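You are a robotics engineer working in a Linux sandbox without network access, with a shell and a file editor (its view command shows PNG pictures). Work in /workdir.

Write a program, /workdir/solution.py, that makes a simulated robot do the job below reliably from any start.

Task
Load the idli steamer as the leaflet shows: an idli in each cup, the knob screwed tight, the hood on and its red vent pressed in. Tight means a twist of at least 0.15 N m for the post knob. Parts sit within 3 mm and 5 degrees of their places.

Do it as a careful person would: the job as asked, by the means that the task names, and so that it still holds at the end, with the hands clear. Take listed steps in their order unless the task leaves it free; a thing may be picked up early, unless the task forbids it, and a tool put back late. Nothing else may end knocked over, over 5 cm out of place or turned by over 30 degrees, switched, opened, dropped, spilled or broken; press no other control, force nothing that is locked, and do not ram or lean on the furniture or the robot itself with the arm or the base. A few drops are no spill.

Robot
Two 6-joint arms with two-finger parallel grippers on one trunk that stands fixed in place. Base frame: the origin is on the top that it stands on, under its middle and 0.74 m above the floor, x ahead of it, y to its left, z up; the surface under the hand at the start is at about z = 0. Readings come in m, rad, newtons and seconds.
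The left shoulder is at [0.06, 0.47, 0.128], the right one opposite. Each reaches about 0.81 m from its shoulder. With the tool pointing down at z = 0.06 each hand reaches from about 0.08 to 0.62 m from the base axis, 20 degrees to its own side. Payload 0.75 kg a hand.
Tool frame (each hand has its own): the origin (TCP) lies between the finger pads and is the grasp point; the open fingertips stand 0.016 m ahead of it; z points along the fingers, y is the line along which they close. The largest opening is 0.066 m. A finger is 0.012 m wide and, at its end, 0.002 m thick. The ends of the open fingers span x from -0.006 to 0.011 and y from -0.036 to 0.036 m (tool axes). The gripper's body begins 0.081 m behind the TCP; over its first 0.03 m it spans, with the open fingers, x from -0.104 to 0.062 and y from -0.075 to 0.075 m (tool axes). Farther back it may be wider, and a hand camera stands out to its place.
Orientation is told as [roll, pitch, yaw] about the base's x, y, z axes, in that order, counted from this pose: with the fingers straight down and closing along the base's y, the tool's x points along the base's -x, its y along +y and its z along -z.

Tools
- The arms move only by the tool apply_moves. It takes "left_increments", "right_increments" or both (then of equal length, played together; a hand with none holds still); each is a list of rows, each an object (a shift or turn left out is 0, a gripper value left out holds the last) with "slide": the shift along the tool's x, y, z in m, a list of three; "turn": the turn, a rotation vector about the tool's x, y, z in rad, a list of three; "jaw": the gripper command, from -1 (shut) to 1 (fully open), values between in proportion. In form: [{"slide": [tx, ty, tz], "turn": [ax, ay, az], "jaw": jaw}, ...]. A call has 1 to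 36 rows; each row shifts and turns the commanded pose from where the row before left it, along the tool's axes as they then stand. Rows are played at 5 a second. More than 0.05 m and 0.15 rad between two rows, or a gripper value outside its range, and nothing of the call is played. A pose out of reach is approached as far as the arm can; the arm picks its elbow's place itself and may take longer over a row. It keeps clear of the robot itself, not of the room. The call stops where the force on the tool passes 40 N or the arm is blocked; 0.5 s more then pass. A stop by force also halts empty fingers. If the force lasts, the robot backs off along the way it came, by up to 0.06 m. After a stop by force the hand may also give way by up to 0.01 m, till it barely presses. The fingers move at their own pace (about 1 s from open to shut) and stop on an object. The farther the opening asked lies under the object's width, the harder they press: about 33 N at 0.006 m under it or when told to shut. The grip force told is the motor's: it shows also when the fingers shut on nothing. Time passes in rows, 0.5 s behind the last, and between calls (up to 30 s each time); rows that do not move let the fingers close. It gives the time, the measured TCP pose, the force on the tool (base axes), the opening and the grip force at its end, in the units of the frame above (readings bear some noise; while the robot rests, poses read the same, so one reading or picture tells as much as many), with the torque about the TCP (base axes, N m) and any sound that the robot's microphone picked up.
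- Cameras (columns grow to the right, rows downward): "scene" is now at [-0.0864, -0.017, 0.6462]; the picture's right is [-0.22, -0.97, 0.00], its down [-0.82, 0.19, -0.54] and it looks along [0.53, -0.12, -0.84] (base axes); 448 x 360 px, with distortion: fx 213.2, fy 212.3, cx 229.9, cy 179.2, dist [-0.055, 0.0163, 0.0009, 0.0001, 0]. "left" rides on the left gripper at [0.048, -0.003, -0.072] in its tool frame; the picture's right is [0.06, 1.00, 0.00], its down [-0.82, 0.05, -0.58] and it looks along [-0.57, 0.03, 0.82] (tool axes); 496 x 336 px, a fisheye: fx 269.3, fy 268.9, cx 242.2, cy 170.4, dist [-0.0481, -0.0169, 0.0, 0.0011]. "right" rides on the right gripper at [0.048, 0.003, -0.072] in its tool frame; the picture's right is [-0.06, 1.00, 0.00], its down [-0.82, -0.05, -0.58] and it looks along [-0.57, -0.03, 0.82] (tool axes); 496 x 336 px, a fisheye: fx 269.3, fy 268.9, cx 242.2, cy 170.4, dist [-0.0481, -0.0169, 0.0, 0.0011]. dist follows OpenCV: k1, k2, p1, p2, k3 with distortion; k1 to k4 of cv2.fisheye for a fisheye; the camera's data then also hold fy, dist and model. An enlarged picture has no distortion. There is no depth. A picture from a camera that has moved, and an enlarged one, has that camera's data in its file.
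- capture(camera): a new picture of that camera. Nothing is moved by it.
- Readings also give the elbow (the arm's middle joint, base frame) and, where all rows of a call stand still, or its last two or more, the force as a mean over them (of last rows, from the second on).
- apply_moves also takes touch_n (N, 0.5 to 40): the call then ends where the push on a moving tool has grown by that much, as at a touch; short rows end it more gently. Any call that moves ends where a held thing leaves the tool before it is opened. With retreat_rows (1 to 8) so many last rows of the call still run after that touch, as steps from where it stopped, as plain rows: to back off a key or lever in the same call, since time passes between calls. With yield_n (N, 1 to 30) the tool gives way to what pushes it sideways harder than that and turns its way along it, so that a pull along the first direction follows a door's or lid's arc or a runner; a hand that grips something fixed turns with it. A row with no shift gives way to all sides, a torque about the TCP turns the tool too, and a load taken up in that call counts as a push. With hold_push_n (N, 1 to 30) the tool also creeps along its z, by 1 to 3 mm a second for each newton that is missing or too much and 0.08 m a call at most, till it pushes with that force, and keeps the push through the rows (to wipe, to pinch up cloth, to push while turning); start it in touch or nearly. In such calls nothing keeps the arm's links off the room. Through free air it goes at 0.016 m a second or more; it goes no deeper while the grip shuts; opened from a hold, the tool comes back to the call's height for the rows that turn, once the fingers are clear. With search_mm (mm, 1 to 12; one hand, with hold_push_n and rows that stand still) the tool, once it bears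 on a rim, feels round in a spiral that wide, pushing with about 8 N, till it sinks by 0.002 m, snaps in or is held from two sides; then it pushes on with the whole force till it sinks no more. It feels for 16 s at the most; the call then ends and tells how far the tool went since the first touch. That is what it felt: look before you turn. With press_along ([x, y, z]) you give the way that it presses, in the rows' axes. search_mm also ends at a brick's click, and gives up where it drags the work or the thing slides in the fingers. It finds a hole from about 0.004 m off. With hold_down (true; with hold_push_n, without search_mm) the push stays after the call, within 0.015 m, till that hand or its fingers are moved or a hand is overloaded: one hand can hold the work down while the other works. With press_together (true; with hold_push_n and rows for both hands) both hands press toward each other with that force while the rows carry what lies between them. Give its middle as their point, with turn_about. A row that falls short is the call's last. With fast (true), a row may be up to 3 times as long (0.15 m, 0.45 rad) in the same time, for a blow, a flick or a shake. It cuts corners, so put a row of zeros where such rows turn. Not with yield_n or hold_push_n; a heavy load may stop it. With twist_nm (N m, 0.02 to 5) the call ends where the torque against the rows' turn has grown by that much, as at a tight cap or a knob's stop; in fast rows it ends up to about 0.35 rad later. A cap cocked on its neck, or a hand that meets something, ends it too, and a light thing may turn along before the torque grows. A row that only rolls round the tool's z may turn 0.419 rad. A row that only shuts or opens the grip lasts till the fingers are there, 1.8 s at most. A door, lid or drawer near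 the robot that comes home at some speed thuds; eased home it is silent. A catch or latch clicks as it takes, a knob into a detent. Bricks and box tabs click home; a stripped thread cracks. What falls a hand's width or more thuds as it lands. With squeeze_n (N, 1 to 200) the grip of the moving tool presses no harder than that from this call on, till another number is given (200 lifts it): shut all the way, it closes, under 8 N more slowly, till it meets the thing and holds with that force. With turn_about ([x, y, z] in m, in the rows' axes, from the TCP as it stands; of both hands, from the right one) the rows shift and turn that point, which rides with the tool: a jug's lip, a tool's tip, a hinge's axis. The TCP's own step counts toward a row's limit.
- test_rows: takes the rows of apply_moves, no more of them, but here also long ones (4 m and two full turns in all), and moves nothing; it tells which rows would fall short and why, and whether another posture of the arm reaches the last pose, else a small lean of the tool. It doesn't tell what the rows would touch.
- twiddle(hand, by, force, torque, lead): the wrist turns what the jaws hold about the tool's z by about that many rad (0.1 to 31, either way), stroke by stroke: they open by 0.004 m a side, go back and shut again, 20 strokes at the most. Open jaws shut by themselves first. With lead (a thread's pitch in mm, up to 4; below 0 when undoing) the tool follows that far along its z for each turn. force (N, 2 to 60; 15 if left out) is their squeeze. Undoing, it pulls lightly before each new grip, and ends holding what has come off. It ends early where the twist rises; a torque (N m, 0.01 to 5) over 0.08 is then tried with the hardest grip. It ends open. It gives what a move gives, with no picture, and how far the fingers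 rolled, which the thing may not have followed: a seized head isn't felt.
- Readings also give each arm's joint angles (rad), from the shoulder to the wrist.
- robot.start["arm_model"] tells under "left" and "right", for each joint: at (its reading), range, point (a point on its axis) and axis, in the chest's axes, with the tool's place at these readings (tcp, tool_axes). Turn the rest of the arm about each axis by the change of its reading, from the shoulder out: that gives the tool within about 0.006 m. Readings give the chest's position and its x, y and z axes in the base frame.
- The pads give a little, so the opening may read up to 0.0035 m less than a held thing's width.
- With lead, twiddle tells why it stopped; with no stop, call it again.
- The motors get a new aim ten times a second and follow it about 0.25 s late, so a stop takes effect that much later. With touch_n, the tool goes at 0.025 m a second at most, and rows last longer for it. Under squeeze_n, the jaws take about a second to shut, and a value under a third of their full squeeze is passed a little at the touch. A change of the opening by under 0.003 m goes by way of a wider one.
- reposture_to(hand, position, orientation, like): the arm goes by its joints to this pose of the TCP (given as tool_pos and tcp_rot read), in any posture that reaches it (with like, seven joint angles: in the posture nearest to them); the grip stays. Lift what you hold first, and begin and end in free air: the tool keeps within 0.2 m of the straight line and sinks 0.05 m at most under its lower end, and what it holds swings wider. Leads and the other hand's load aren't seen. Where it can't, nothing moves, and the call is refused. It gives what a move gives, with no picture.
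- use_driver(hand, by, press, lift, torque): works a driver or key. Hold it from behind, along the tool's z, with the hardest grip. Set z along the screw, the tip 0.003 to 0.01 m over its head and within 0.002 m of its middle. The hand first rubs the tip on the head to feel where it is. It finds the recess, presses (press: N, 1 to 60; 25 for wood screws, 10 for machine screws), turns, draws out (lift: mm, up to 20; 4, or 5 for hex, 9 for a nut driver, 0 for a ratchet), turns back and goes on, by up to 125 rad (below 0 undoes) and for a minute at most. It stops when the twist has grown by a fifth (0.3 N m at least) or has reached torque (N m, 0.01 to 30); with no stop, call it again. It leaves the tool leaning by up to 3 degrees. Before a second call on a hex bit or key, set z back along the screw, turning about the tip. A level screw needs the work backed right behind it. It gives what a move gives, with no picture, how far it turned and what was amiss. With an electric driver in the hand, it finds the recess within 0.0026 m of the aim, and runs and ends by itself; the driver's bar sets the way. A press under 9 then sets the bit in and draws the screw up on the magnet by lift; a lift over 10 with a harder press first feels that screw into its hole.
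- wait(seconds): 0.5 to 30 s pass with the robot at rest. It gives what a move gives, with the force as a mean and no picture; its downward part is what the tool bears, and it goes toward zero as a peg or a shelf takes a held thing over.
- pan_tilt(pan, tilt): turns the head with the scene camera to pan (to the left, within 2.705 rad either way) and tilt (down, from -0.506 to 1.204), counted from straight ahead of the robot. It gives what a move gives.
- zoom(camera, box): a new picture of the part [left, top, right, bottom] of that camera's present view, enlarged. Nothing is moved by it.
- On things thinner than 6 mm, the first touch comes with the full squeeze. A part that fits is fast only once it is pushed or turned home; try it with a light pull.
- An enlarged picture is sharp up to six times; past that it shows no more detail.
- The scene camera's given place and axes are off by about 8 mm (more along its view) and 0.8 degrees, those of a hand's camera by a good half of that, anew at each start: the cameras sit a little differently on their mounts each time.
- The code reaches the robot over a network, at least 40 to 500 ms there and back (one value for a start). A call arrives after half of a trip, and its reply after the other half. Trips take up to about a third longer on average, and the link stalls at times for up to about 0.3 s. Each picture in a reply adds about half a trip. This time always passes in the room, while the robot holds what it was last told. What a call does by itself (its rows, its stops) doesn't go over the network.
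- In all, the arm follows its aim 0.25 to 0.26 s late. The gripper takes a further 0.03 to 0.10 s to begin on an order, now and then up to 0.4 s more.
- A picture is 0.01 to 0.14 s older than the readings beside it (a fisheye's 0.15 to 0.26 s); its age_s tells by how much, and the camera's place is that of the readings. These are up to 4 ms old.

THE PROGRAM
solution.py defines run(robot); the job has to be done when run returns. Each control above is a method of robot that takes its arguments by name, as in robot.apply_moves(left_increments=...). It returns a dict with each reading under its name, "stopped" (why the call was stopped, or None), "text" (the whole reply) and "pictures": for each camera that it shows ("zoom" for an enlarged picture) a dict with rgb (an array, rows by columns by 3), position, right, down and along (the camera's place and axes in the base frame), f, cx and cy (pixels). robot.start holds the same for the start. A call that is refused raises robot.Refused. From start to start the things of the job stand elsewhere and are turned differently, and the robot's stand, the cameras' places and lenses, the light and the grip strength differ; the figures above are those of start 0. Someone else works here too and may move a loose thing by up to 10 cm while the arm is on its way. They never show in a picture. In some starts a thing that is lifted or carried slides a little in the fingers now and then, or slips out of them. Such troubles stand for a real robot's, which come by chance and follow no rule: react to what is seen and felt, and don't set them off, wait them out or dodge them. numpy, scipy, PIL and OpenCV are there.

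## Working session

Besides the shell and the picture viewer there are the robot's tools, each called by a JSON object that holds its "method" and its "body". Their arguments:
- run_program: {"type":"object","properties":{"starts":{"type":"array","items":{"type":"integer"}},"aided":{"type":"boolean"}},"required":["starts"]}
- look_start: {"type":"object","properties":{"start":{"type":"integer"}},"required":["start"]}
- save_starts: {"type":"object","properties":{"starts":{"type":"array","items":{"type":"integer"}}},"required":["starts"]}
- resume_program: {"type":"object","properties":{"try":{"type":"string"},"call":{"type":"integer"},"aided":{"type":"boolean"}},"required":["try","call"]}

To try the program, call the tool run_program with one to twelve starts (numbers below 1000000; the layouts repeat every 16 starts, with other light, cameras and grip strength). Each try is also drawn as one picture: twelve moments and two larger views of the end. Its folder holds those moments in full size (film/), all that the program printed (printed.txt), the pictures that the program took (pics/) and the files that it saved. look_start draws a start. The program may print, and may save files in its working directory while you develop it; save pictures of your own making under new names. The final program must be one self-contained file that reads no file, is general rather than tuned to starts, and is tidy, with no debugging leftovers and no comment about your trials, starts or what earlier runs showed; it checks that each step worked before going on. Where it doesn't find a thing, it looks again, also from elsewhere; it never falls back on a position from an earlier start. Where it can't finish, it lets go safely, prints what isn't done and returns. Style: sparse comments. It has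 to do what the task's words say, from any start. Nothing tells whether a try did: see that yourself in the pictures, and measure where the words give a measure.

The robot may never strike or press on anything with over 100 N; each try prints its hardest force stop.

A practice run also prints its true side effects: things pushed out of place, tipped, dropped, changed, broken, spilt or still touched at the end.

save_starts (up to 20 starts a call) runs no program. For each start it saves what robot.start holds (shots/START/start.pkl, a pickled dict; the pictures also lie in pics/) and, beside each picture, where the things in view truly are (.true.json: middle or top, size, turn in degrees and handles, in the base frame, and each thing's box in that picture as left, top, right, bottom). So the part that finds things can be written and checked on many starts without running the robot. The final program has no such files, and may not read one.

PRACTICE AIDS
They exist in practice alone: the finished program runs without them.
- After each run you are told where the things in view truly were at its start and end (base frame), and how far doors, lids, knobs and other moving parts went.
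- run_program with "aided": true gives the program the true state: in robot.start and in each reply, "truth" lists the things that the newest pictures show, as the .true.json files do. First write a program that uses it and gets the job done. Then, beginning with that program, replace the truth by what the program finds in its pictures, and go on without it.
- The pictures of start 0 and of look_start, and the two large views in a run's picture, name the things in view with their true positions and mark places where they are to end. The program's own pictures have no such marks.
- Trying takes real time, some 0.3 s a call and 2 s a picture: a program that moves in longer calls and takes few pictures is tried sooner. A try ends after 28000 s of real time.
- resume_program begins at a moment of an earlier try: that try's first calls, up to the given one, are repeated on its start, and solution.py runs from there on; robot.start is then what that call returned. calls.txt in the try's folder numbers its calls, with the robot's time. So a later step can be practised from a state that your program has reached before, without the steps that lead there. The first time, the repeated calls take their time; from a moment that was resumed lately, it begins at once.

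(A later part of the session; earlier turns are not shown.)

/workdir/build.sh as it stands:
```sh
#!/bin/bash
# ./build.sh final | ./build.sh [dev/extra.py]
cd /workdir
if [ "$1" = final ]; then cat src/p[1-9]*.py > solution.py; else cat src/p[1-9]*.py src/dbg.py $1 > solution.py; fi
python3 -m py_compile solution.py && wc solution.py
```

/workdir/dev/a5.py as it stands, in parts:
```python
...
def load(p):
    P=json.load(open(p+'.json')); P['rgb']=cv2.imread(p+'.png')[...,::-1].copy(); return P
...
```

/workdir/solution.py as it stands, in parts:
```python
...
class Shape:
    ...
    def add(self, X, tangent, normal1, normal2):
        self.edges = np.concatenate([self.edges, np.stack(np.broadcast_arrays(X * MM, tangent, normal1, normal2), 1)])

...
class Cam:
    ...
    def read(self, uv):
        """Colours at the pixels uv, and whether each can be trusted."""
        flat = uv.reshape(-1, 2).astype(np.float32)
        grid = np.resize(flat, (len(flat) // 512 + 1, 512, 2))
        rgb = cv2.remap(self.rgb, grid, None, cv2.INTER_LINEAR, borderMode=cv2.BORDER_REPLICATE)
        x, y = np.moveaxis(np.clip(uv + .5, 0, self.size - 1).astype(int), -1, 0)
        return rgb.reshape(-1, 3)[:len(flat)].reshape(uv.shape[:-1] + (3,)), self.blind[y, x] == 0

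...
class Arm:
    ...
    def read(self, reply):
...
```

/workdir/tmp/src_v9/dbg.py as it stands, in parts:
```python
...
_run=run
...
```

```bash
cd /workdir && dev/lg 040 238 "mould is not in the fingers" 22; echo; dev/lg 040 239 "idli is not in the fingers" 22; for s in 232 233 234 235 236 237 238 239; do echo $s $(grep -E " roll " runs/040_start$s/dbg.txt | tail -4 | sed -E 's/.*Mz ([-0-9.]+).*/\1/' | tr '\n' ' ') $(grep -c -E "snap\b.*|heard" runs/040_start$s/dbg.txt); grep -E "heard" runs/040_start$s/dbg.txt | cut -c1-140; done
```

```text
 401.8     !! TROUBLE the mould is not in the fingers
 401.8  snapshot 264
 401.8  > recover
 404.7   > survey
 408.6    go left at [300. 420. 300.] yaw -0 tilt -0 off [-1.4 -2.7 -0.9]
 408.6      detect dish 1 of 1 [(array([ 332.7, -108.4]), np.float64(0.87))]
 408.6  snapshot 273
 408.6  > stack_mould
 408.6   > survey
 408.6      detect dish 1 of 1 [(array([ 333.3, -108.5]), np.float64(0.85))]
 408.6   > relay mould[372. 236.   0.] 
 408.6    > take left mould[372. 236.   0.]  
 415.6     go left at [387.5 239.6 120.6] yaw 14 tilt -10 off [-0.9 -0.  -2.2]
 415.6     f120_sight orange share 1.00/1.00 n 253 at [374.4 235.2   0.4] moved [-1.3  0.9  0.4] lean 0.5 turned 0.1
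 423.3     look_at_load slid 1.3 middle in tool [ 1.  -0.1  4.8] rot [10.1  0. ] F [-0.2 -0.3 -3.5] w 27.2
 423.3    > set_down left [204.  32.   0.]
 428.2     go left at [204.5  30.3  65.5] yaw -75 tilt -10 off [ 3.3 -0.6 -0.5]
 428.2     look_at_load slid 0.1 middle in tool [ 1.  -0.   4.8] rot [10.2  0.1] F [ 0.2 -0.4  0.5] w 27.2
 430.4     lower to -2.0 off [-0.6  1.9  2.4] [ 0.1  0.  -0.2] F [-0.2  2.3  8.2] w 27.2
 438.2    go left at [300. 420. 300.] yaw -0 tilt -0 off [-5.1 -2.1  6.9]
 442.2    go right at [ 334.  -105.   201.8] yaw 53 tilt -5 off [ 3.2  1.6 -2.9]
 442.2    f123_sight orange share 0.85/0.85 n 244 at [ 331.6 -107.3   62.5] moved [-0.4  0.4  1.1] lean 0.1 turned 0.1

 159.4    !! TROUBLE the idli is not in the fingers
 159.4  snapshot 83
 159.4  > recover
 162.2   > survey
 166.3    go right at [ 300. -470.  300.] yaw -0 tilt -0 off [-0.6 -0.1 -1.9]
 166.3      detect dish 1 of 1 [(array([ 324. , -106.4]), np.float64(0.94))]
 166.3   > search_mould
 172.3     go right at [ 321.3 -109.5  199.6] yaw 54 tilt -5 off [-0.   2.  -1.2]
 172.3     f059_sight orange share 1.00/1.00 n 239 at [ 322.9 -104.5   21.1] moved [-0.8  1.7  0. ] lean 0.1 turned 0.1
 172.3     f060_sight green share 0.83/0.83 n 204 at [ 322.7 -104.9    0.5] moved [-0.3 -0.4 -0.9] lean 0.0 turned -0.0
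 172.3      steamer [ 322.7 -105.     0.5] yaw 30.6 top askew [-0.4] true [] []
 172.3  snapshot 94
 172.3  > fill_cup
 172.3   > draw_steamer
 172.3   > stand_up idli[ 441. -187.    0.]
 175.9     go right at [ 448.5 -181.9   74.5] yaw 37 tilt -0 off [0.9 1.  1.4]
 181.3     go right at [ 456.  -239.5   63.6] yaw 105 tilt 50 off [-1.1 -0.2  0.4]
 181.3     f061_upturned white share 0.48/0.47 n 67 at [ 440.6 -180.3   22.1] moved [0.5 2.6 0.6] lean 178.1 turned 2.2
 181.3     f062_upturned white share 0.49/0.47 n 68 at [ 440.9 -180.8   22.1] moved [ 0.2 -0.5 -0. ] lean 177.4 turned -1.6
 181.3    toppled False lean 1 az -145 at [ 441.5 -186.3   16.1] []
 181.3   > take right idli[ 442. -186.    2.]  
 186.5    go right at [ 439.7 -197.8   77. ] yaw 85 tilt 11 off [ 1.7 -0.6 -0.6]
232 0.22 0.30 0.25 0.39 1
1055.5       ## apply_moves None heard: snap
233 0.27 0.29 0.31 0.30 1
1081.0       ## apply_moves None heard: snap
234 0.28 0.32 0.29 0.34 1
 984.7       ## apply_moves None heard: snap
235 0.23 0.31 0.29 0.40 1
1006.4       ## apply_moves None heard: snap
236 0.25 0.29 0.33 0.31 1
1115.7       ## apply_moves None heard: snap
237 0.33 0.27 0.29 0.38 1
1006.0       ## apply_moves None heard: snap
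238 0.27 0.28 0.34 0.38 1
1010.4       ## apply_moves None heard: snap
239 0.29 0.31 0.28 0.34 1
1027.5       ## apply_moves None heard: snap
```

```bash
cd /workdir && ./build.sh final && python3 - <<'E'
import ast,collections,re
src=open('solution.py').read(); t=ast.parse(src)
names=collections.Counter(re.findall(r'[A-Za-z_][A-Za-z_0-9]*',src))
defs=set()
for n in ast.walk(t):
    if isinstance(n,(ast.FunctionDef,ast.ClassDef)): defs.add(n.name)
    if isinstance(n,ast.Name) and isinstance(n.ctx,ast.Store): defs.add(n.id)
    if isinstance(n,ast.Attribute) and isinstance(n.ctx,ast.Store): defs.add(n.attr)
print('once:',[d for d in defs if names[d]==1])
loads={n.attr for n in ast.walk(t) if isinstance(n,ast.Attribute) and isinstance(n.ctx,ast.Load)}
print('attr never read',{n.attr for n in ast.walk(t) if isinstance(n,ast.Attribute) and isinstance(n.ctx,ast.Store)}-loads)
for f in ast.walk(t):
    if isinstance(f,ast.FunctionDef):
        st={n.id for n in ast.walk(f) if isinstance(n,ast.Name) and isinstance(n.ctx,ast.Store)}|{a.arg for a in f.args.args}
        ld={n.id for n in ast.walk(f) if isinstance(n,ast.Name) and isinstance(n.ctx,ast.Load)}
        u=st-ld-{'_','self'}
        if u: print('unused local',f.name,u)
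L=[len(l) for l in src.split('\n')]
print(len(L),[(k,sum(l>k for l in L)) for k in (100,120,130,140,150)])
print('comments',sum('#' in l for l in src.split('\n')),'docstrings',src.count('"""')//2)
E
grep -n "finger_hulls\|\.count\b\|\.credit\|phantoms" solution.py | cut -c1-120
```

```text
 1911 12511 98551 solution.py
once: []
attr never read set()
1912 [(100, 205), (120, 67), (130, 27), (140, 8), (150, 1)]
comments 28 docstrings 92
483:        self.T, self.count = T, rim.sum()
484:        found = (np.abs(self.misfit(T)) < .6 * reaches[-1]) * rim / max(self.count, 12)
650:        for finger in finger_hulls(self.width):
691:def finger_hulls(width):
844:        self.clutter, self.phantoms, self.bare = [], [], np.zeros((0, 3))
845:        self.tiers, self.calibrated, self.pad, self.credit = [], False, 0., .03
960:                worth -= .18 + .1 * sum(norm(place - p) < .02 for p in self.phantoms)
1116:            if fit.share > .6 and fit.count > 40:
1120:        if norm(arm.tool()[:3, 3] - arm.tool(error=np.zeros(18))[:3, 3]) > self.credit:
1121:            arm.error, self.credit = np.zeros(18), self.credit + .01
1292:        self.phantoms.append(thing.place)
```

```bash
cd /workdir && cat > dev/wrap.py <<'E'
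import ast,glob,io,tokenize,sys
LIM=120
def breaks(src,row):
    stack=[];out=[];prev=None
    for t in tokenize.generate_tokens(io.StringIO(src).readline):
        if t.start[0]>row: break
        if t.start[0]==row and stack and prev and prev.end[0]==row and t.type!=tokenize.COMMENT and t.type!=tokenize.NL:
            kind=0 if t.string=='for' else 1 if prev.string==',' else 1.5 if t.string in('if','and','or') else 2 if t.string in '+-' and t.string and prev.end[1]<t.start[1] and prev.type!=tokenize.OP or t.string in('+','-','&','|') and prev.string in ')]' else 3 if t.string in('*','@','/') and (prev.type!=tokenize.OP or prev.string in ')]') else None
            if kind is not None: out.append((len(stack),kind,prev.end[1],t.start[1],stack[-1]))
        if t.type==tokenize.OP and t.string in '([{': stack.append(t.end[1])
        elif t.type==tokenize.OP and t.string in ')]}': stack.pop()
        prev=t
    return out
for f in sorted(glob.glob('src/p[1-9]*.py')):
    src=open(f).read(); before=ast.dump(ast.parse(src)); lines=src.split('\n'); i=0
    while i<len(lines):
        l=lines[i]
        if len(l)>LIM:
            c=[b for b in breaks('\n'.join(lines),i+1) if b[2]<=LIM and b[4]+len(l)-b[3]<=LIM and b[2]>b[4]+12]
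            if c:
                b=min(c,key=lambda b:(b[0],b[1],-b[2] if b[1] else b[2]))
                print('WRAP',f[4:6],'\n  '+l[:b[2]],'\n  '+' '*b[4]+l[b[3]:])
                lines[i:i+1]=[l[:b[2]],' '*b[4]+l[b[3]:]]
            else: print('MANUAL',f[4:6],l)
        i+=1
    new='\n'.join(lines); assert ast.dump(ast.parse(new))==before
    if len(sys.argv)>1: open(f,'w').write(new)
E
python3 dev/wrap.py
```

```text
WRAP p2 
                  found.append(((a + np.linspace(.12, .88, count)[:, None] * (b - a)) @ B, 
                                np.tile(unit(b - a) @ B, (count, 1)),
WRAP p2 
      s.lathe([(plate, z - 2), (plate, z), (hub, z), (hub, HUB)], [1, 2], keep=lambda X: from_cup(X) > cup + 1, 
              solid=False)
WRAP p2 
  DISH = Kind('dish', dish_shape(post=False), [(82.8, 0), (89, 30)], 5, 
              [(0, 0, 89, 27), (0, 0, 7.5, 140), (0, 0, 4.2, STUD_TOP)], height=30)
WRAP p2 
  MOULD = Kind('mould', mould_shape(), [(68, 10)], 8, 
               [(0, 0, 64, 7), (0, 0, 14.4, HUB)] + [(x, y, 31, 7) for x, y, _ in CUPS], 28.7, 31, 6)
WRAP p2 
  CAKE = Kind('idli', Shape('white').lathe([(0, 0), (12, 0), (25.9, 8.6), (26.5, 14.8), (25.2, 16.9), (12, 21.4), 
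                                            (0, 22.4)], [2, 3, 4], [2]),
WRAP p2 
              [(25.9, 8.6), (14, 21.5), (25.2, 16.9), (26.5, 14.8)], 2.5, [(0, 0, 26.5, 15), (0, 0, 18, 22)], 53, 14.3, 
              12)
WRAP p2 
  KNOB = Kind('knob', Shape('green', glossy=True).lathe([(0, 12), (4.5, 12), (4.5, 0), (14, 0), (14, 19.5), (11.5, 22), 
                                                         (0, 22)], [2, 3, 4, 5], [3, 4]),
WRAP p2 
  VENT = Kind('vent', Shape('red', glossy=True).lathe([(0, 0), (4.75, 0), (5.75, 1.5), (5.75, 9.7), (12.95, 9.7), 
                                                       (12.95, 21.7),
WRAP p2 
  HOOD = Kind('hood', Shape('green', glossy=True).lathe([(6, 158.3), (14.95, 158.3), (14.95, 176), (7.3, 176), 
                                                         (6, 174.7)], [1, 2, 3, 4], [1]),
WRAP p2 
              [(15, 159), (15, 176)], 2.5, [(0, 0, 84, 137), (0, 0, 73, 149), (0, 0, 62, 157), (0, 0, 15, 176)], 30, 
              169.5, 9)
WRAP p3 
      radius, height = kind.rings[(norm(out[..., :2])[..., None] * kind.rings[:, 0] 
                                   + out[..., 2:] * kind.rings[:, 1]).argmax(-1)].transpose(2, 0, 1)
WRAP p3 
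      x, y = np.meshgrid(*[np.arange(-h, h + 1e-9, p) 
                           for h, p in zip(np.broadcast_to(half, 2), np.broadcast_to(pitch, 2))])
WRAP p3 
      rgb, seen = cam.read(uv[:, None, None] + s[:, None, None] * normal[:, None, None] 
                           + np.c_[[-1.2, 0, 1.2]] * along[:, None, None])
WRAP p3 
          return np.concatenate([((cam.project(put(T, X)) - goal) * normal).sum(1) 
                                 for cam, X, normal, goal, _, _ in self.marks])
WRAP p4 
              if not self.call([{'slide': d[:3].tolist(), 'turn': d[3:].tolist()} for d in gap(inv(T[:-1]) @ T[1:])], 
                               **options):
WRAP p4 
                  and (path > np.minimum(LOW + [0, 0, .3, 0, .08, 0], path[0] - .01)).all() 
                  and (path < np.maximum(HIGH, path[0] + .01)).all())
WRAP p5 
  FINGER = np.vstack([block((-5, 5, 0, 1.5, 16), (-10, 8, 1.5, 7.5, 1), 5), 
                      block((-12, 10, 2, 10, -6), (-27, 20, 5, 25, -45), 12),
WRAP p5 
  BODY = np.vstack([block((-17, 17, -75, 75, -70), (-19, 19, -75, 75, -92), 12), 
                    block((-31, 31, -35, 35, -88), (-40, 16, -20, 20, -130), 14),
WRAP p5 
                    put(shift(-.0825, 0, -.1046) @ turn('y', rad(25)), 
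                        block((-21, 21, -21, 21, 0), (-21, 21, -21, 21, -23), 11)),
WRAP p5 
  BARRED = [(0, 0, .066)] + [(x, y, .129) for x, y, 
                             _ in SHOULDER.values()]      # the robot keeps its open fingers out of these
WRAP p5 
          top = next((T for T in shift(0, 0, np.linspace(max(height - P[2, 3], 0), 0, 6)) @ P 
                      if np.isfinite(strain(arm.joints(T)))), P)
WRAP p5 
                  legs = [leg for leg in (rise, leave, across, arrive[::-1], sink[::-1]) 
                          if not np.ptp(leg, axis=0).max() < 1e-3]
WRAP p5 
                      near = [np.clip(s + (height < P[2, 3] + .04) + 12 * norm(arm.tool(across)[:, :3, 3] - P[:3, 3]) 
                                      + .6 * norm(across - q), .05, 1)
MANUAL p5                     escape = (.55 + height / 10) * (score[3:].min() >= 1)       # from a start that is too close to something
WRAP p5 
          yield arm.joints(arm.foot @ turn('z', az) @ shift(r, 0, z) @ turn('z', yaw) @ turn('y', tilt) @ turn('x', roll) 
                           @ DOWN)
WRAP p6 
          return [(*put(self.T, [x, y, top / 2])[:2], r + pad, self.T[2, 3] + top + pad) 
                  for x, y, r, top in self.kind.columns]
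WRAP p6 
                       + [c for c in self.clutter if c not in skip], 
                       [(x - self.pad, y0 - self.pad, y1 + self.pad) for x, y0, y1 in self.leaflets])
MANUAL p6         moved = shift(*put(T, part.kind.middle)) @ turn('z', yaw * (abs(yaw) > PLAY)) @ shift(*-put(part.T, part.kind.middle))
WRAP p6 
              load = put(arm.grip, np.vstack([circle(12 + int(r * 400)) * r + [x, y, -.008] 
                                              for x, y, r, _ in arm.load.kind.columns]))
WRAP p6 
          corners = np.array([AREA[0] + [*(AREA[1] * s), 0] for s in itertools.product((-1, 1), (-1, 1))] 
                             + [[.58, 0, .19]])
WRAP p6 
          whole = dict(f=self.head.f[0] * zoom, 
                       rgb=np.zeros((*((np.ptp(uv, axis=0)[::-1] + 24) * zoom).astype(int), 3), np.uint8))
WRAP p6 
              tile = self.robot.zoom(camera='scene', 
                                     box=[int(v) for v in np.r_[low - 2, low + edge + 2]])['pictures']['zoom']
WRAP p6 
              cv2.warpAffine(tile['rgb'], warp, whole['rgb'].shape[1::-1], whole['rgb'], cv2.INTER_LINEAR, 
                             cv2.BORDER_TRANSPARENT)
WRAP p6 
          found, others = [], [(t.kind.shape, t.T) 
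                               for t in self.things if t.kind in (DISH, MOULD) and t not in loose and not t.missing]
WRAP p6 
          for score, place in seek(cam, kind, middle, half, 2 * count + 1, 
                                   lambda places: self.vacant(places, radius, *loose)):
WRAP p6 
                      self.move_steamer(top, top.T @ turn('z', wrap(heading(mould_pose(cam, top.place)) - heading(top.T), 
                                                                    THIRD)))
MANUAL p6         """Hands each pose found to the thing known there, else to a missing or a new one, else to one whose place is empty."""
WRAP p6 
          self.sightings.append((who, q, self.marks.index(thing), inv(fit.T) @ cam.pose, 
                                 np.linalg.cholesky(inv(spread)).T))
WRAP p6 
              return np.r_[r / (1 + (r / 2.5) ** 2) ** .25, x[:42] / np.r_[ARM_ERROR, ARM_ERROR, HEAD_ERROR], 
                           (x[42:] - start) / .1]
WRAP p6 
          result = least_squares(residuals, np.r_[self.left.error, self.right.error, self.head_error, start], x_scale=.01, 
                                 max_nfev=15)
WRAP p6 
          inner, outer = (dark[tuple(np.clip(cams[0].project(X[::3] + out[::3] * side + moves), 0, 
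                                             cams[0].size - 1).astype(int).T[::-1])]
WRAP p6 
          fit = Fit(cams, shape, shift(*moves[(inner - outer).sum(0).argmax(), 0]), [6, 4, 3, 2, 2], 
                    [.004] * 3 + [.006] * 3)
WRAP p6 
                  fits = [Fit([cam], POST, rough @ turn('z', a - heading(rough)), [12, 6, 3], prior, pivot=neck) 
                          for a in yaws]
WRAP p7 
          return [(t.kind.shape, t.T) 
                  for t in self.things if t is not thing and not t.missing and norm(t.place - thing.place) < .2]
WRAP p7 
              return Fit([cam], POST if kind is DISH else kind.shape, T, 
                         narrowing(cam, put(T, kind.middle), min(doubt, .006)),
WRAP p7 
          return shift(*ray * max(sunk, 0) 
                       / min(ray[2], -.02)) @ fit.T if fit.good else None     # nothing lies under the table
WRAP p7 
                  fit = best_of(itertools.chain([fit], (fitted(pads @ slip @ inv(pads) @ thing.T, .006) 
                                                        for slip in slips)))
MANUAL p7         for hood in self.all(HOOD, aboard=False) if thing.kind in SMALL else ():        # it may be what hems the thing in
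WRAP p7 
              if self.pick_cost(self.right, thing, anyhow).min() > 12 > self.pick_cost(self.right, thing, anyhow, 
                                                                                       [hood]).min():
WRAP p7 
          if not any(self.view(arm, thing.place + [0, 0, .012], *way, .14) 
                     for way in ((0, 0), (50, 20), (-50, 20), (0, 35))):
WRAP p7 
          rests = [EYE] + [resting(kind, np.pi)] * (kind is not CAKE) + [turn('z', yaw) @ resting(kind, tip) 
                                                                         for yaw in YAWS[::4] for tip in tips]
WRAP p7 
          fits = [self.lying(cam, thing, kind.shape, T, play) 
                  for _, place in seek(cam, kind, thing.place * [1, 1, 0], .03) for T in shift(*place) @ rests]
WRAP p7 
          return Fit([cam], shape, T, narrowing(cam, T[:3, 3], .006), (.008, .008, .003, play, play, .3), 
                     self.screens(thing),
WRAP p7 
              self.go(arm, back(shift(*idli.place[:2], .003) 
                                @ grasps(CAKE, tilts)[np.unravel_index(cost.argmin(), cost.shape)], .06))
MANUAL p7         """Brings a toppled part upright by quarter turns, with a new grasp for each; an idli tips over the rest of the way itself."""
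WRAP p8 
              if self.lacking(kind) and any(self.view(self.right, point, *way, .26) 
                                            for way in ((0, -10), (40, 5), (-40, 5), (0, 30))):
WRAP p8 
                  self.match(kind, cam, [fit for fit in self.detect(cam, kind, point, .16, min(COUNT[kind], 5)) 
                                         if fit.good])
WRAP p8 
          taken = np.array([mould.place] 
                           + [t.place for t in self.all(CAKE, aboard=True) if t.place[2] > mould.place[2] - .003])
WRAP p8 
          for _, place in seek(cam, CAKE, mould.place + [0, 0, .007], .07, 2, 
                               lambda X: norm((X[:, None] - taken)[..., :2]).min(1) > .03):
MANUAL p8             gone, extra = gone + self.all(KNOB) + self.all(HOOD), extra + [Thing(HOOD, up(LEDGE * MM, self.one(DISH).T))]
WRAP p8 
          if norm(mould.place - SHOULDER['right']) > .735 or not (self.pick_cost(arm, mould, tilts) 
                                                                  + later).min() < later.min() + 3:
WRAP p8 
          costs = [(self.pick_cost(arm, t, tilts) + later).min() 
                   - min(self.pick_cost(arm, t, tilts[::2], extra=self.full_stack()).min(), 8)
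WRAP p8 
              return up(max(.002, mould.place[2] + CUP_RIM * MM + .002 - tips), 
                        shift(*off * unit((T[:3, 3] - mould.place) * [1, 1, 0])) @ T)
WRAP p8 
                           key=lambda way: self.room(arm, cup(*way), .035).min() - 400 * way[1] 
                           + 40 * order.index(way[0]))
WRAP p8 
          goal = shift(*put(T, KNOB.middle)) @ turn('z', heading(arm.tool() @ DOWN)) @ DOWN @ shift(-.001, 0, -KNOB.depth 
                                                                                                    - .001)
MANUAL p8         """Frees the hand: the load is left on the steamer if it is there, else set down on the table, upright if that can be done."""
WRAP p8 
          return steps + [s for s, kind in ((self.screw_knob, KNOB), (self.put_hood, HOOD), (self.press_vent, VENT)) 
                          if not self.seated(kind)]
```

```bash
cd /workdir && df -h /workdir | tail -1 && du -sh runs && cat > dev/x43.py <<'E'
import gzip
class Tape:
    def __init__(s,r):
        s.r=r; s.start=r.start; s.Refused=r.Refused; s.f=open('tape.pkl','wb'); pickle.dump(r.start,s.f)
    def __getattr__(s,name):
        f=getattr(s.r,name)
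        def g(**k):
            r=f(**k); pickle.dump((name,k,r),s.f); s.f.flush(); return r
        return g
def DEV(robot): _run(Tape(robot))
E
./build.sh dev/x43.py
```

```text
/dev/vda        252G   14G   68G  17% /
12G	runs
  2054  13122 107349 solution.py
```

{"method": "run_program", "body": {"starts": [240,241,242,243]}}

```text
start 240: the program ran to its end; ended at 0 s after 0 calls; force stops 0; side effects: none; picture: runs/041_start240/film.png
truly, at the start (base frame, m): steamer dish middle [0.4, -0.222, 0.079], turned -95.0 degrees; idli mould middle [0.279, -0.04, 0.021], turned -90.0 degrees; idli middle [0.307, -0.391, 0.015], turned -17.0 degrees; idli middle [0.185, -0.346, 0.013], turned -63.0 degrees; idli middle [0.496, -0.427, 0.013], turned 153.0 degrees; idli mould middle [0.3, 0.117, 0.021], turned -55.0 degrees; idli middle [0.119, -0.229, 0.011], turned -82.0 degrees; idli middle [0.34, -0.465, 0.015], turned -90.0 degrees; idli middle [0.41, -0.541, 0.015], turned 166.0 degrees; idli mould middle [0.469, 0.123, 0.021], turned -97.0 degrees; idli middle [0.405, -0.385, 0.015], turned 92.0 degrees; idli middle [0.418, -0.465, 0.015], turned -90.0 degrees; idli middle [0.028, -0.307, 0.011], turned -42.0 degrees; steamer hood middle [0.51, -0.05, 0.088], turned -90.0 degrees; post knob middle [0.249, -0.161, 0.011], turned 43.0 degrees; steam vent middle [0.534, -0.34, 0.012], turned -64.0 degrees
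truly, at the end (base frame, m): steamer dish middle [0.4, -0.222, 0.079], turned -95.0 degrees; idli mould middle [0.279, -0.04, 0.021], turned -90.0 degrees; idli middle [0.307, -0.391, 0.015], turned -17.0 degrees; idli middle [0.185, -0.346, 0.013], turned -63.0 degrees; idli middle [0.496, -0.427, 0.013], turned 153.0 degrees; idli mould middle [0.3, 0.117, 0.021], turned -55.0 degrees; idli middle [0.119, -0.229, 0.011], turned -82.0 degrees; idli middle [0.34, -0.465, 0.015], turned -90.0 degrees; idli middle [0.41, -0.541, 0.015], turned 166.0 degrees; idli mould middle [0.469, 0.123, 0.021], turned -97.0 degrees; idli middle [0.405, -0.385, 0.015], turned 92.0 degrees; idli middle [0.418, -0.465, 0.015], turned -90.0 degrees; idli middle [0.028, -0.307, 0.011], turned -42.0 degrees; steamer hood middle [0.51, -0.05, 0.088], turned -90.0 degrees; post knob middle [0.249, -0.161, 0.011], turned 43.0 degrees; steam vent middle [0.534, -0.34, 0.012], turned -64.0 degrees
EXC ^^^^^^
  File "solution.py", line 2002, in snapshot
    Saver(open('snap/%d.pkl'%n,'wb')).dump((job,job.robot.start,ST['t']))
    ~~~~~~~~~~~~~~~~~~~~~~~~~~~~~~~~~~~~~~^^^^^^^^^^^^^^^^^^^^^^^^^^^^^^^
_pickle.PicklingError: Can't pickle <class '<run_path>.Tape'>: import of module '<run_path>' failed

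start 241: the program ran to its end; ended at 0 s after 0 calls; force stops 0; side effects: none; picture: runs/041_start241/film.png
truly, at the start (base frame, m): steamer dish middle [0.375, -0.16, 0.079], turned -90.0 degrees; idli mould middle [0.279, 0.01, 0.021], turned -90.0 degrees; idli middle [0.521, -0.497, 0.011], turned -162.0 degrees; idli middle [0.24, -0.46, 0.015], turned 162.0 degrees; idli middle [0.065, -0.185, 0.011], turned -143.0 degrees; idli mould middle [0.3, 0.167, 0.021], turned -55.0 degrees; idli middle [0.512, -0.184, 0.011], turned 76.0 degrees; idli middle [0.264, -0.324, 0.015], turned -99.0 degrees; idli middle [0.44, -0.392, 0.015], turned -91.0 degrees; idli mould middle [0.463, 0.194, 0.021], turned -100.0 degrees; idli middle [0.338, -0.416, 0.015], turned 102.0 degrees; idli middle [0.528, -0.375, 0.011], turned -79.0 degrees; idli middle [0.412, -0.311, 0.016], turned -141.0 degrees; steamer hood middle [0.51, 0.0, 0.088], turned -90.0 degrees; post knob middle [0.221, -0.097, 0.011], turned -2.0 degrees; steam vent middle [0.157, -0.087, 0.012], turned 61.0 degrees
truly, at the end (base frame, m): steamer dish middle [0.375, -0.16, 0.079], turned -90.0 degrees; idli mould middle [0.279, 0.01, 0.021], turned -90.0 degrees; idli middle [0.521, -0.497, 0.011], turned -162.0 degrees; idli middle [0.24, -0.46, 0.015], turned 162.0 degrees; idli middle [0.065, -0.185, 0.011], turned -143.0 degrees; idli mould middle [0.3, 0.167, 0.021], turned -55.0 degrees; idli middle [0.512, -0.184, 0.011], turned 76.0 degrees; idli middle [0.264, -0.324, 0.015], turned -99.0 degrees; idli middle [0.44, -0.392, 0.015], turned -91.0 degrees; idli mould middle [0.463, 0.194, 0.021], turned -100.0 degrees; idli middle [0.338, -0.416, 0.015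], turned 102.0 degrees; idli middle [0.528, -0.375, 0.011], turned -79.0 degrees; idli middle [0.412, -0.311, 0.016], turned -141.0 degrees; steamer hood middle [0.51, 0.0, 0.088], turned -90.0 degrees; post knob middle [0.221, -0.097, 0.011], turned -2.0 degrees; steam vent middle [0.157, -0.087, 0.012], turned 61.0 degrees
EXC ^^^^^^
  File "solution.py", line 2002, in snapshot
    Saver(open('snap/%d.pkl'%n,'wb')).dump((job,job.robot.start,ST['t']))
    ~~~~~~~~~~~~~~~~~~~~~~~~~~~~~~~~~~~~~~^^^^^^^^^^^^^^^^^^^^^^^^^^^^^^^
_pickle.PicklingError: Can't pickle <class '<run_path>.Tape'>: import of module '<run_path>' failed

start 242: the program ran to its end; ended at 0 s after 0 calls; force stops 0; side effects: none; picture: runs/041_start242/film.png
truly, at the start (base frame, m): steamer dish middle [0.322, -0.121, 0.079], turned -91.0 degrees; idli mould middle [0.229, 0.06, 0.021], turned -90.0 degrees; idli middle [0.185, -0.292, 0.015], turned 106.0 degrees; idli middle [0.467, -0.184, 0.011], turned -126.0 degrees; idli middle [0.301, -0.485, 0.016], turned 91.0 degrees; idli mould middle [0.25, 0.217, 0.021], turned -55.0 degrees; idli middle [0.284, -0.303, 0.015], turned -89.0 degrees; idli middle [0.029, -0.265, 0.011], turned -153.0 degrees; idli middle [0.35, -0.277, 0.015], turned -177.0 degrees; idli mould middle [0.415, 0.227, 0.021], turned -110.0 degrees; idli middle [0.443, -0.446, 0.013], turned -73.0 degrees; idli middle [0.321, -0.383, 0.015], turned 66.0 degrees; idli middle [0.46, -0.361, 0.011], turned -77.0 degrees; steamer hood middle [0.46, 0.05, 0.088], turned -90.0 degrees; post knob middle [0.086, -0.162, 0.011], turned -101.0 degrees; steam vent middle [0.455, -0.098, 0.012], turned -118.0 degrees
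truly, at the end (base frame, m): steamer dish middle [0.322, -0.121, 0.079], turned -91.0 degrees; idli mould middle [0.229, 0.06, 0.021], turned -90.0 degrees; idli middle [0.185, -0.292, 0.015], turned 106.0 degrees; idli middle [0.467, -0.184, 0.011], turned -126.0 degrees; idli middle [0.301, -0.485, 0.016], turned 91.0 degrees; idli mould middle [0.25, 0.217, 0.021], turned -55.0 degrees; idli middle [0.284, -0.303, 0.015], turned -89.0 degrees; idli middle [0.029, -0.265, 0.011], turned -153.0 degrees; idli middle [0.35, -0.277, 0.015], turned -177.0 degrees; idli mould middle [0.415, 0.227, 0.021], turned -110.0 degrees; idli middle [0.443, -0.446, 0.013], turned -73.0 degrees; idli middle [0.321, -0.383, 0.015], turned 66.0 degrees; idli middle [0.46, -0.361, 0.011], turned -77.0 degrees; steamer hood middle [0.46, 0.05, 0.088], turned -90.0 degrees; post knob middle [0.086, -0.162, 0.011], turned -101.0 degrees; steam vent middle [0.455, -0.098, 0.012], turned -118.0 degrees
EXC ^^^^^^
  File "solution.py", line 2002, in snapshot
    Saver(open('snap/%d.pkl'%n,'wb')).dump((job,job.robot.start,ST['t']))
    ~~~~~~~~~~~~~~~~~~~~~~~~~~~~~~~~~~~~~~^^^^^^^^^^^^^^^^^^^^^^^^^^^^^^^
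_pickle.PicklingError: Can't pickle <class '<run_path>.Tape'>: import of module '<run_path>' failed

start 243: the program ran to its end; ended at 0 s after 0 calls; force stops 0; side effects: none; picture: runs/041_start243/film.png
truly, at the start (base frame, m): steamer dish middle [0.345, -0.12, 0.079], turned -91.0 degrees; idli mould middle [0.242, 0.058, 0.021], turned -89.0 degrees; idli middle [0.206, -0.35, 0.015], turned -96.0 degrees; idli middle [0.366, -0.449, 0.015], turned 34.0 degrees; idli middle [0.055, -0.177, 0.011], turned 95.0 degrees; idli mould middle [0.25, 0.217, 0.021], turned -55.0 degrees; idli middle [0.085, -0.298, 0.011], turned 143.0 degrees; idli middle [0.29, -0.365, 0.015], turned -90.0 degrees; idli middle [0.227, -0.446, 0.015], turned 25.0 degrees; idli mould middle [0.419, 0.264, 0.021], turned -98.0 degrees; idli middle [-0.009, -0.317, 0.011], turned 121.0 degrees; idli middle [0.368, -0.365, 0.015], turned -90.0 degrees; idli middle [0.466, -0.334, 0.011], turned 35.0 degrees; steamer hood middle [0.46, 0.05, 0.088], turned -90.0 degrees; post knob middle [0.484, -0.147, 0.011], turned -91.0 degrees; steam vent middle [0.092, -0.028, 0.012], turned -61.0 degrees
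truly, at the end (base frame, m): steamer dish middle [0.345, -0.12, 0.079], turned -91.0 degrees; idli mould middle [0.242, 0.058, 0.021], turned -89.0 degrees; idli middle [0.206, -0.35, 0.015], turned -96.0 degrees; idli middle [0.366, -0.449, 0.015], turned 34.0 degrees; idli middle [0.055, -0.177, 0.011], turned 95.0 degrees; idli mould middle [0.25, 0.217, 0.021], turned -55.0 degrees; idli middle [0.085, -0.298, 0.011], turned 143.0 degrees; idli middle [0.29, -0.365, 0.015], turned -90.0 degrees; idli middle [0.227, -0.446, 0.015], turned 25.0 degrees; idli mould middle [0.419, 0.264, 0.021], turned -98.0 degrees; idli middle [-0.009, -0.317, 0.011], turned 121.0 degrees; idli middle [0.368, -0.365, 0.015], turned -90.0 degrees; idli middle [0.466, -0.334, 0.011], turned 35.0 degrees; steamer hood middle [0.46, 0.05, 0.088], turned -90.0 degrees; post knob middle [0.484, -0.147, 0.011], turned -91.0 degrees; steam vent middle [0.092, -0.028, 0.012], turned -61.0 degrees
EXC ^^^^^^
  File "solution.py", line 2002, in snapshot
    Saver(open('snap/%d.pkl'%n,'wb')).dump((job,job.robot.start,ST['t']))
    ~~~~~~~~~~~~~~~~~~~~~~~~~~~~~~~~~~~~~~^^^^^^^^^^^^^^^^^^^^^^^^^^^^^^^
_pickle.PicklingError: Can't pickle <class '<run_path>.Tape'>: import of module '<run_path>' failed
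```

```bash
cd /workdir && python3 - <<'E'
s=open('dev/x43.py').read().replace("def DEV(robot): _run(Tape(robot))","def DEV(robot):\n    robot.r=Tape(robot.r); _run(robot)")
open('dev/x43.py','w').write(s)
E
./build.sh dev/x43.py && mkdir -p tmp/t43 && cd tmp/t43 && python3 - <<'E'
import runpy,pickle
g=runpy.run_path('/workdir/solution.py')
class Stop(BaseException): pass
class R:
    start=pickle.load(open('/workdir/shots/0/start.pkl','rb'))
    class Refused(Exception): pass
    def __getattr__(s,n):
        def f(**k): print('first call',n); raise Stop
        return f
try: g['run'](R())
except Stop: print('ok')
E
ls -la . snap
```

```text
  2055  13123 107370 solution.py
first call apply_moves
ok
.:
total 1472
drwxr-xr-x  3 agent agent    4096 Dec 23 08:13 .
drwxr-xr-x 15 agent agent    4096 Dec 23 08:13 ..
-rw-r--r--  1 agent agent      39 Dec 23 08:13 dbg.txt
drwxr-xr-x  2 agent agent    4096 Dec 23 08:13 snap
-rw-r--r--  1 agent agent 1488787 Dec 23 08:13 tape.pkl

snap:
total 1468
drwxr-xr-x 2 agent agent    4096 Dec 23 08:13 .
drwxr-xr-x 3 agent agent    4096 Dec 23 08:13 ..
-rw-r--r-- 1 agent agent 1491011 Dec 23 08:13 0.pkl
```

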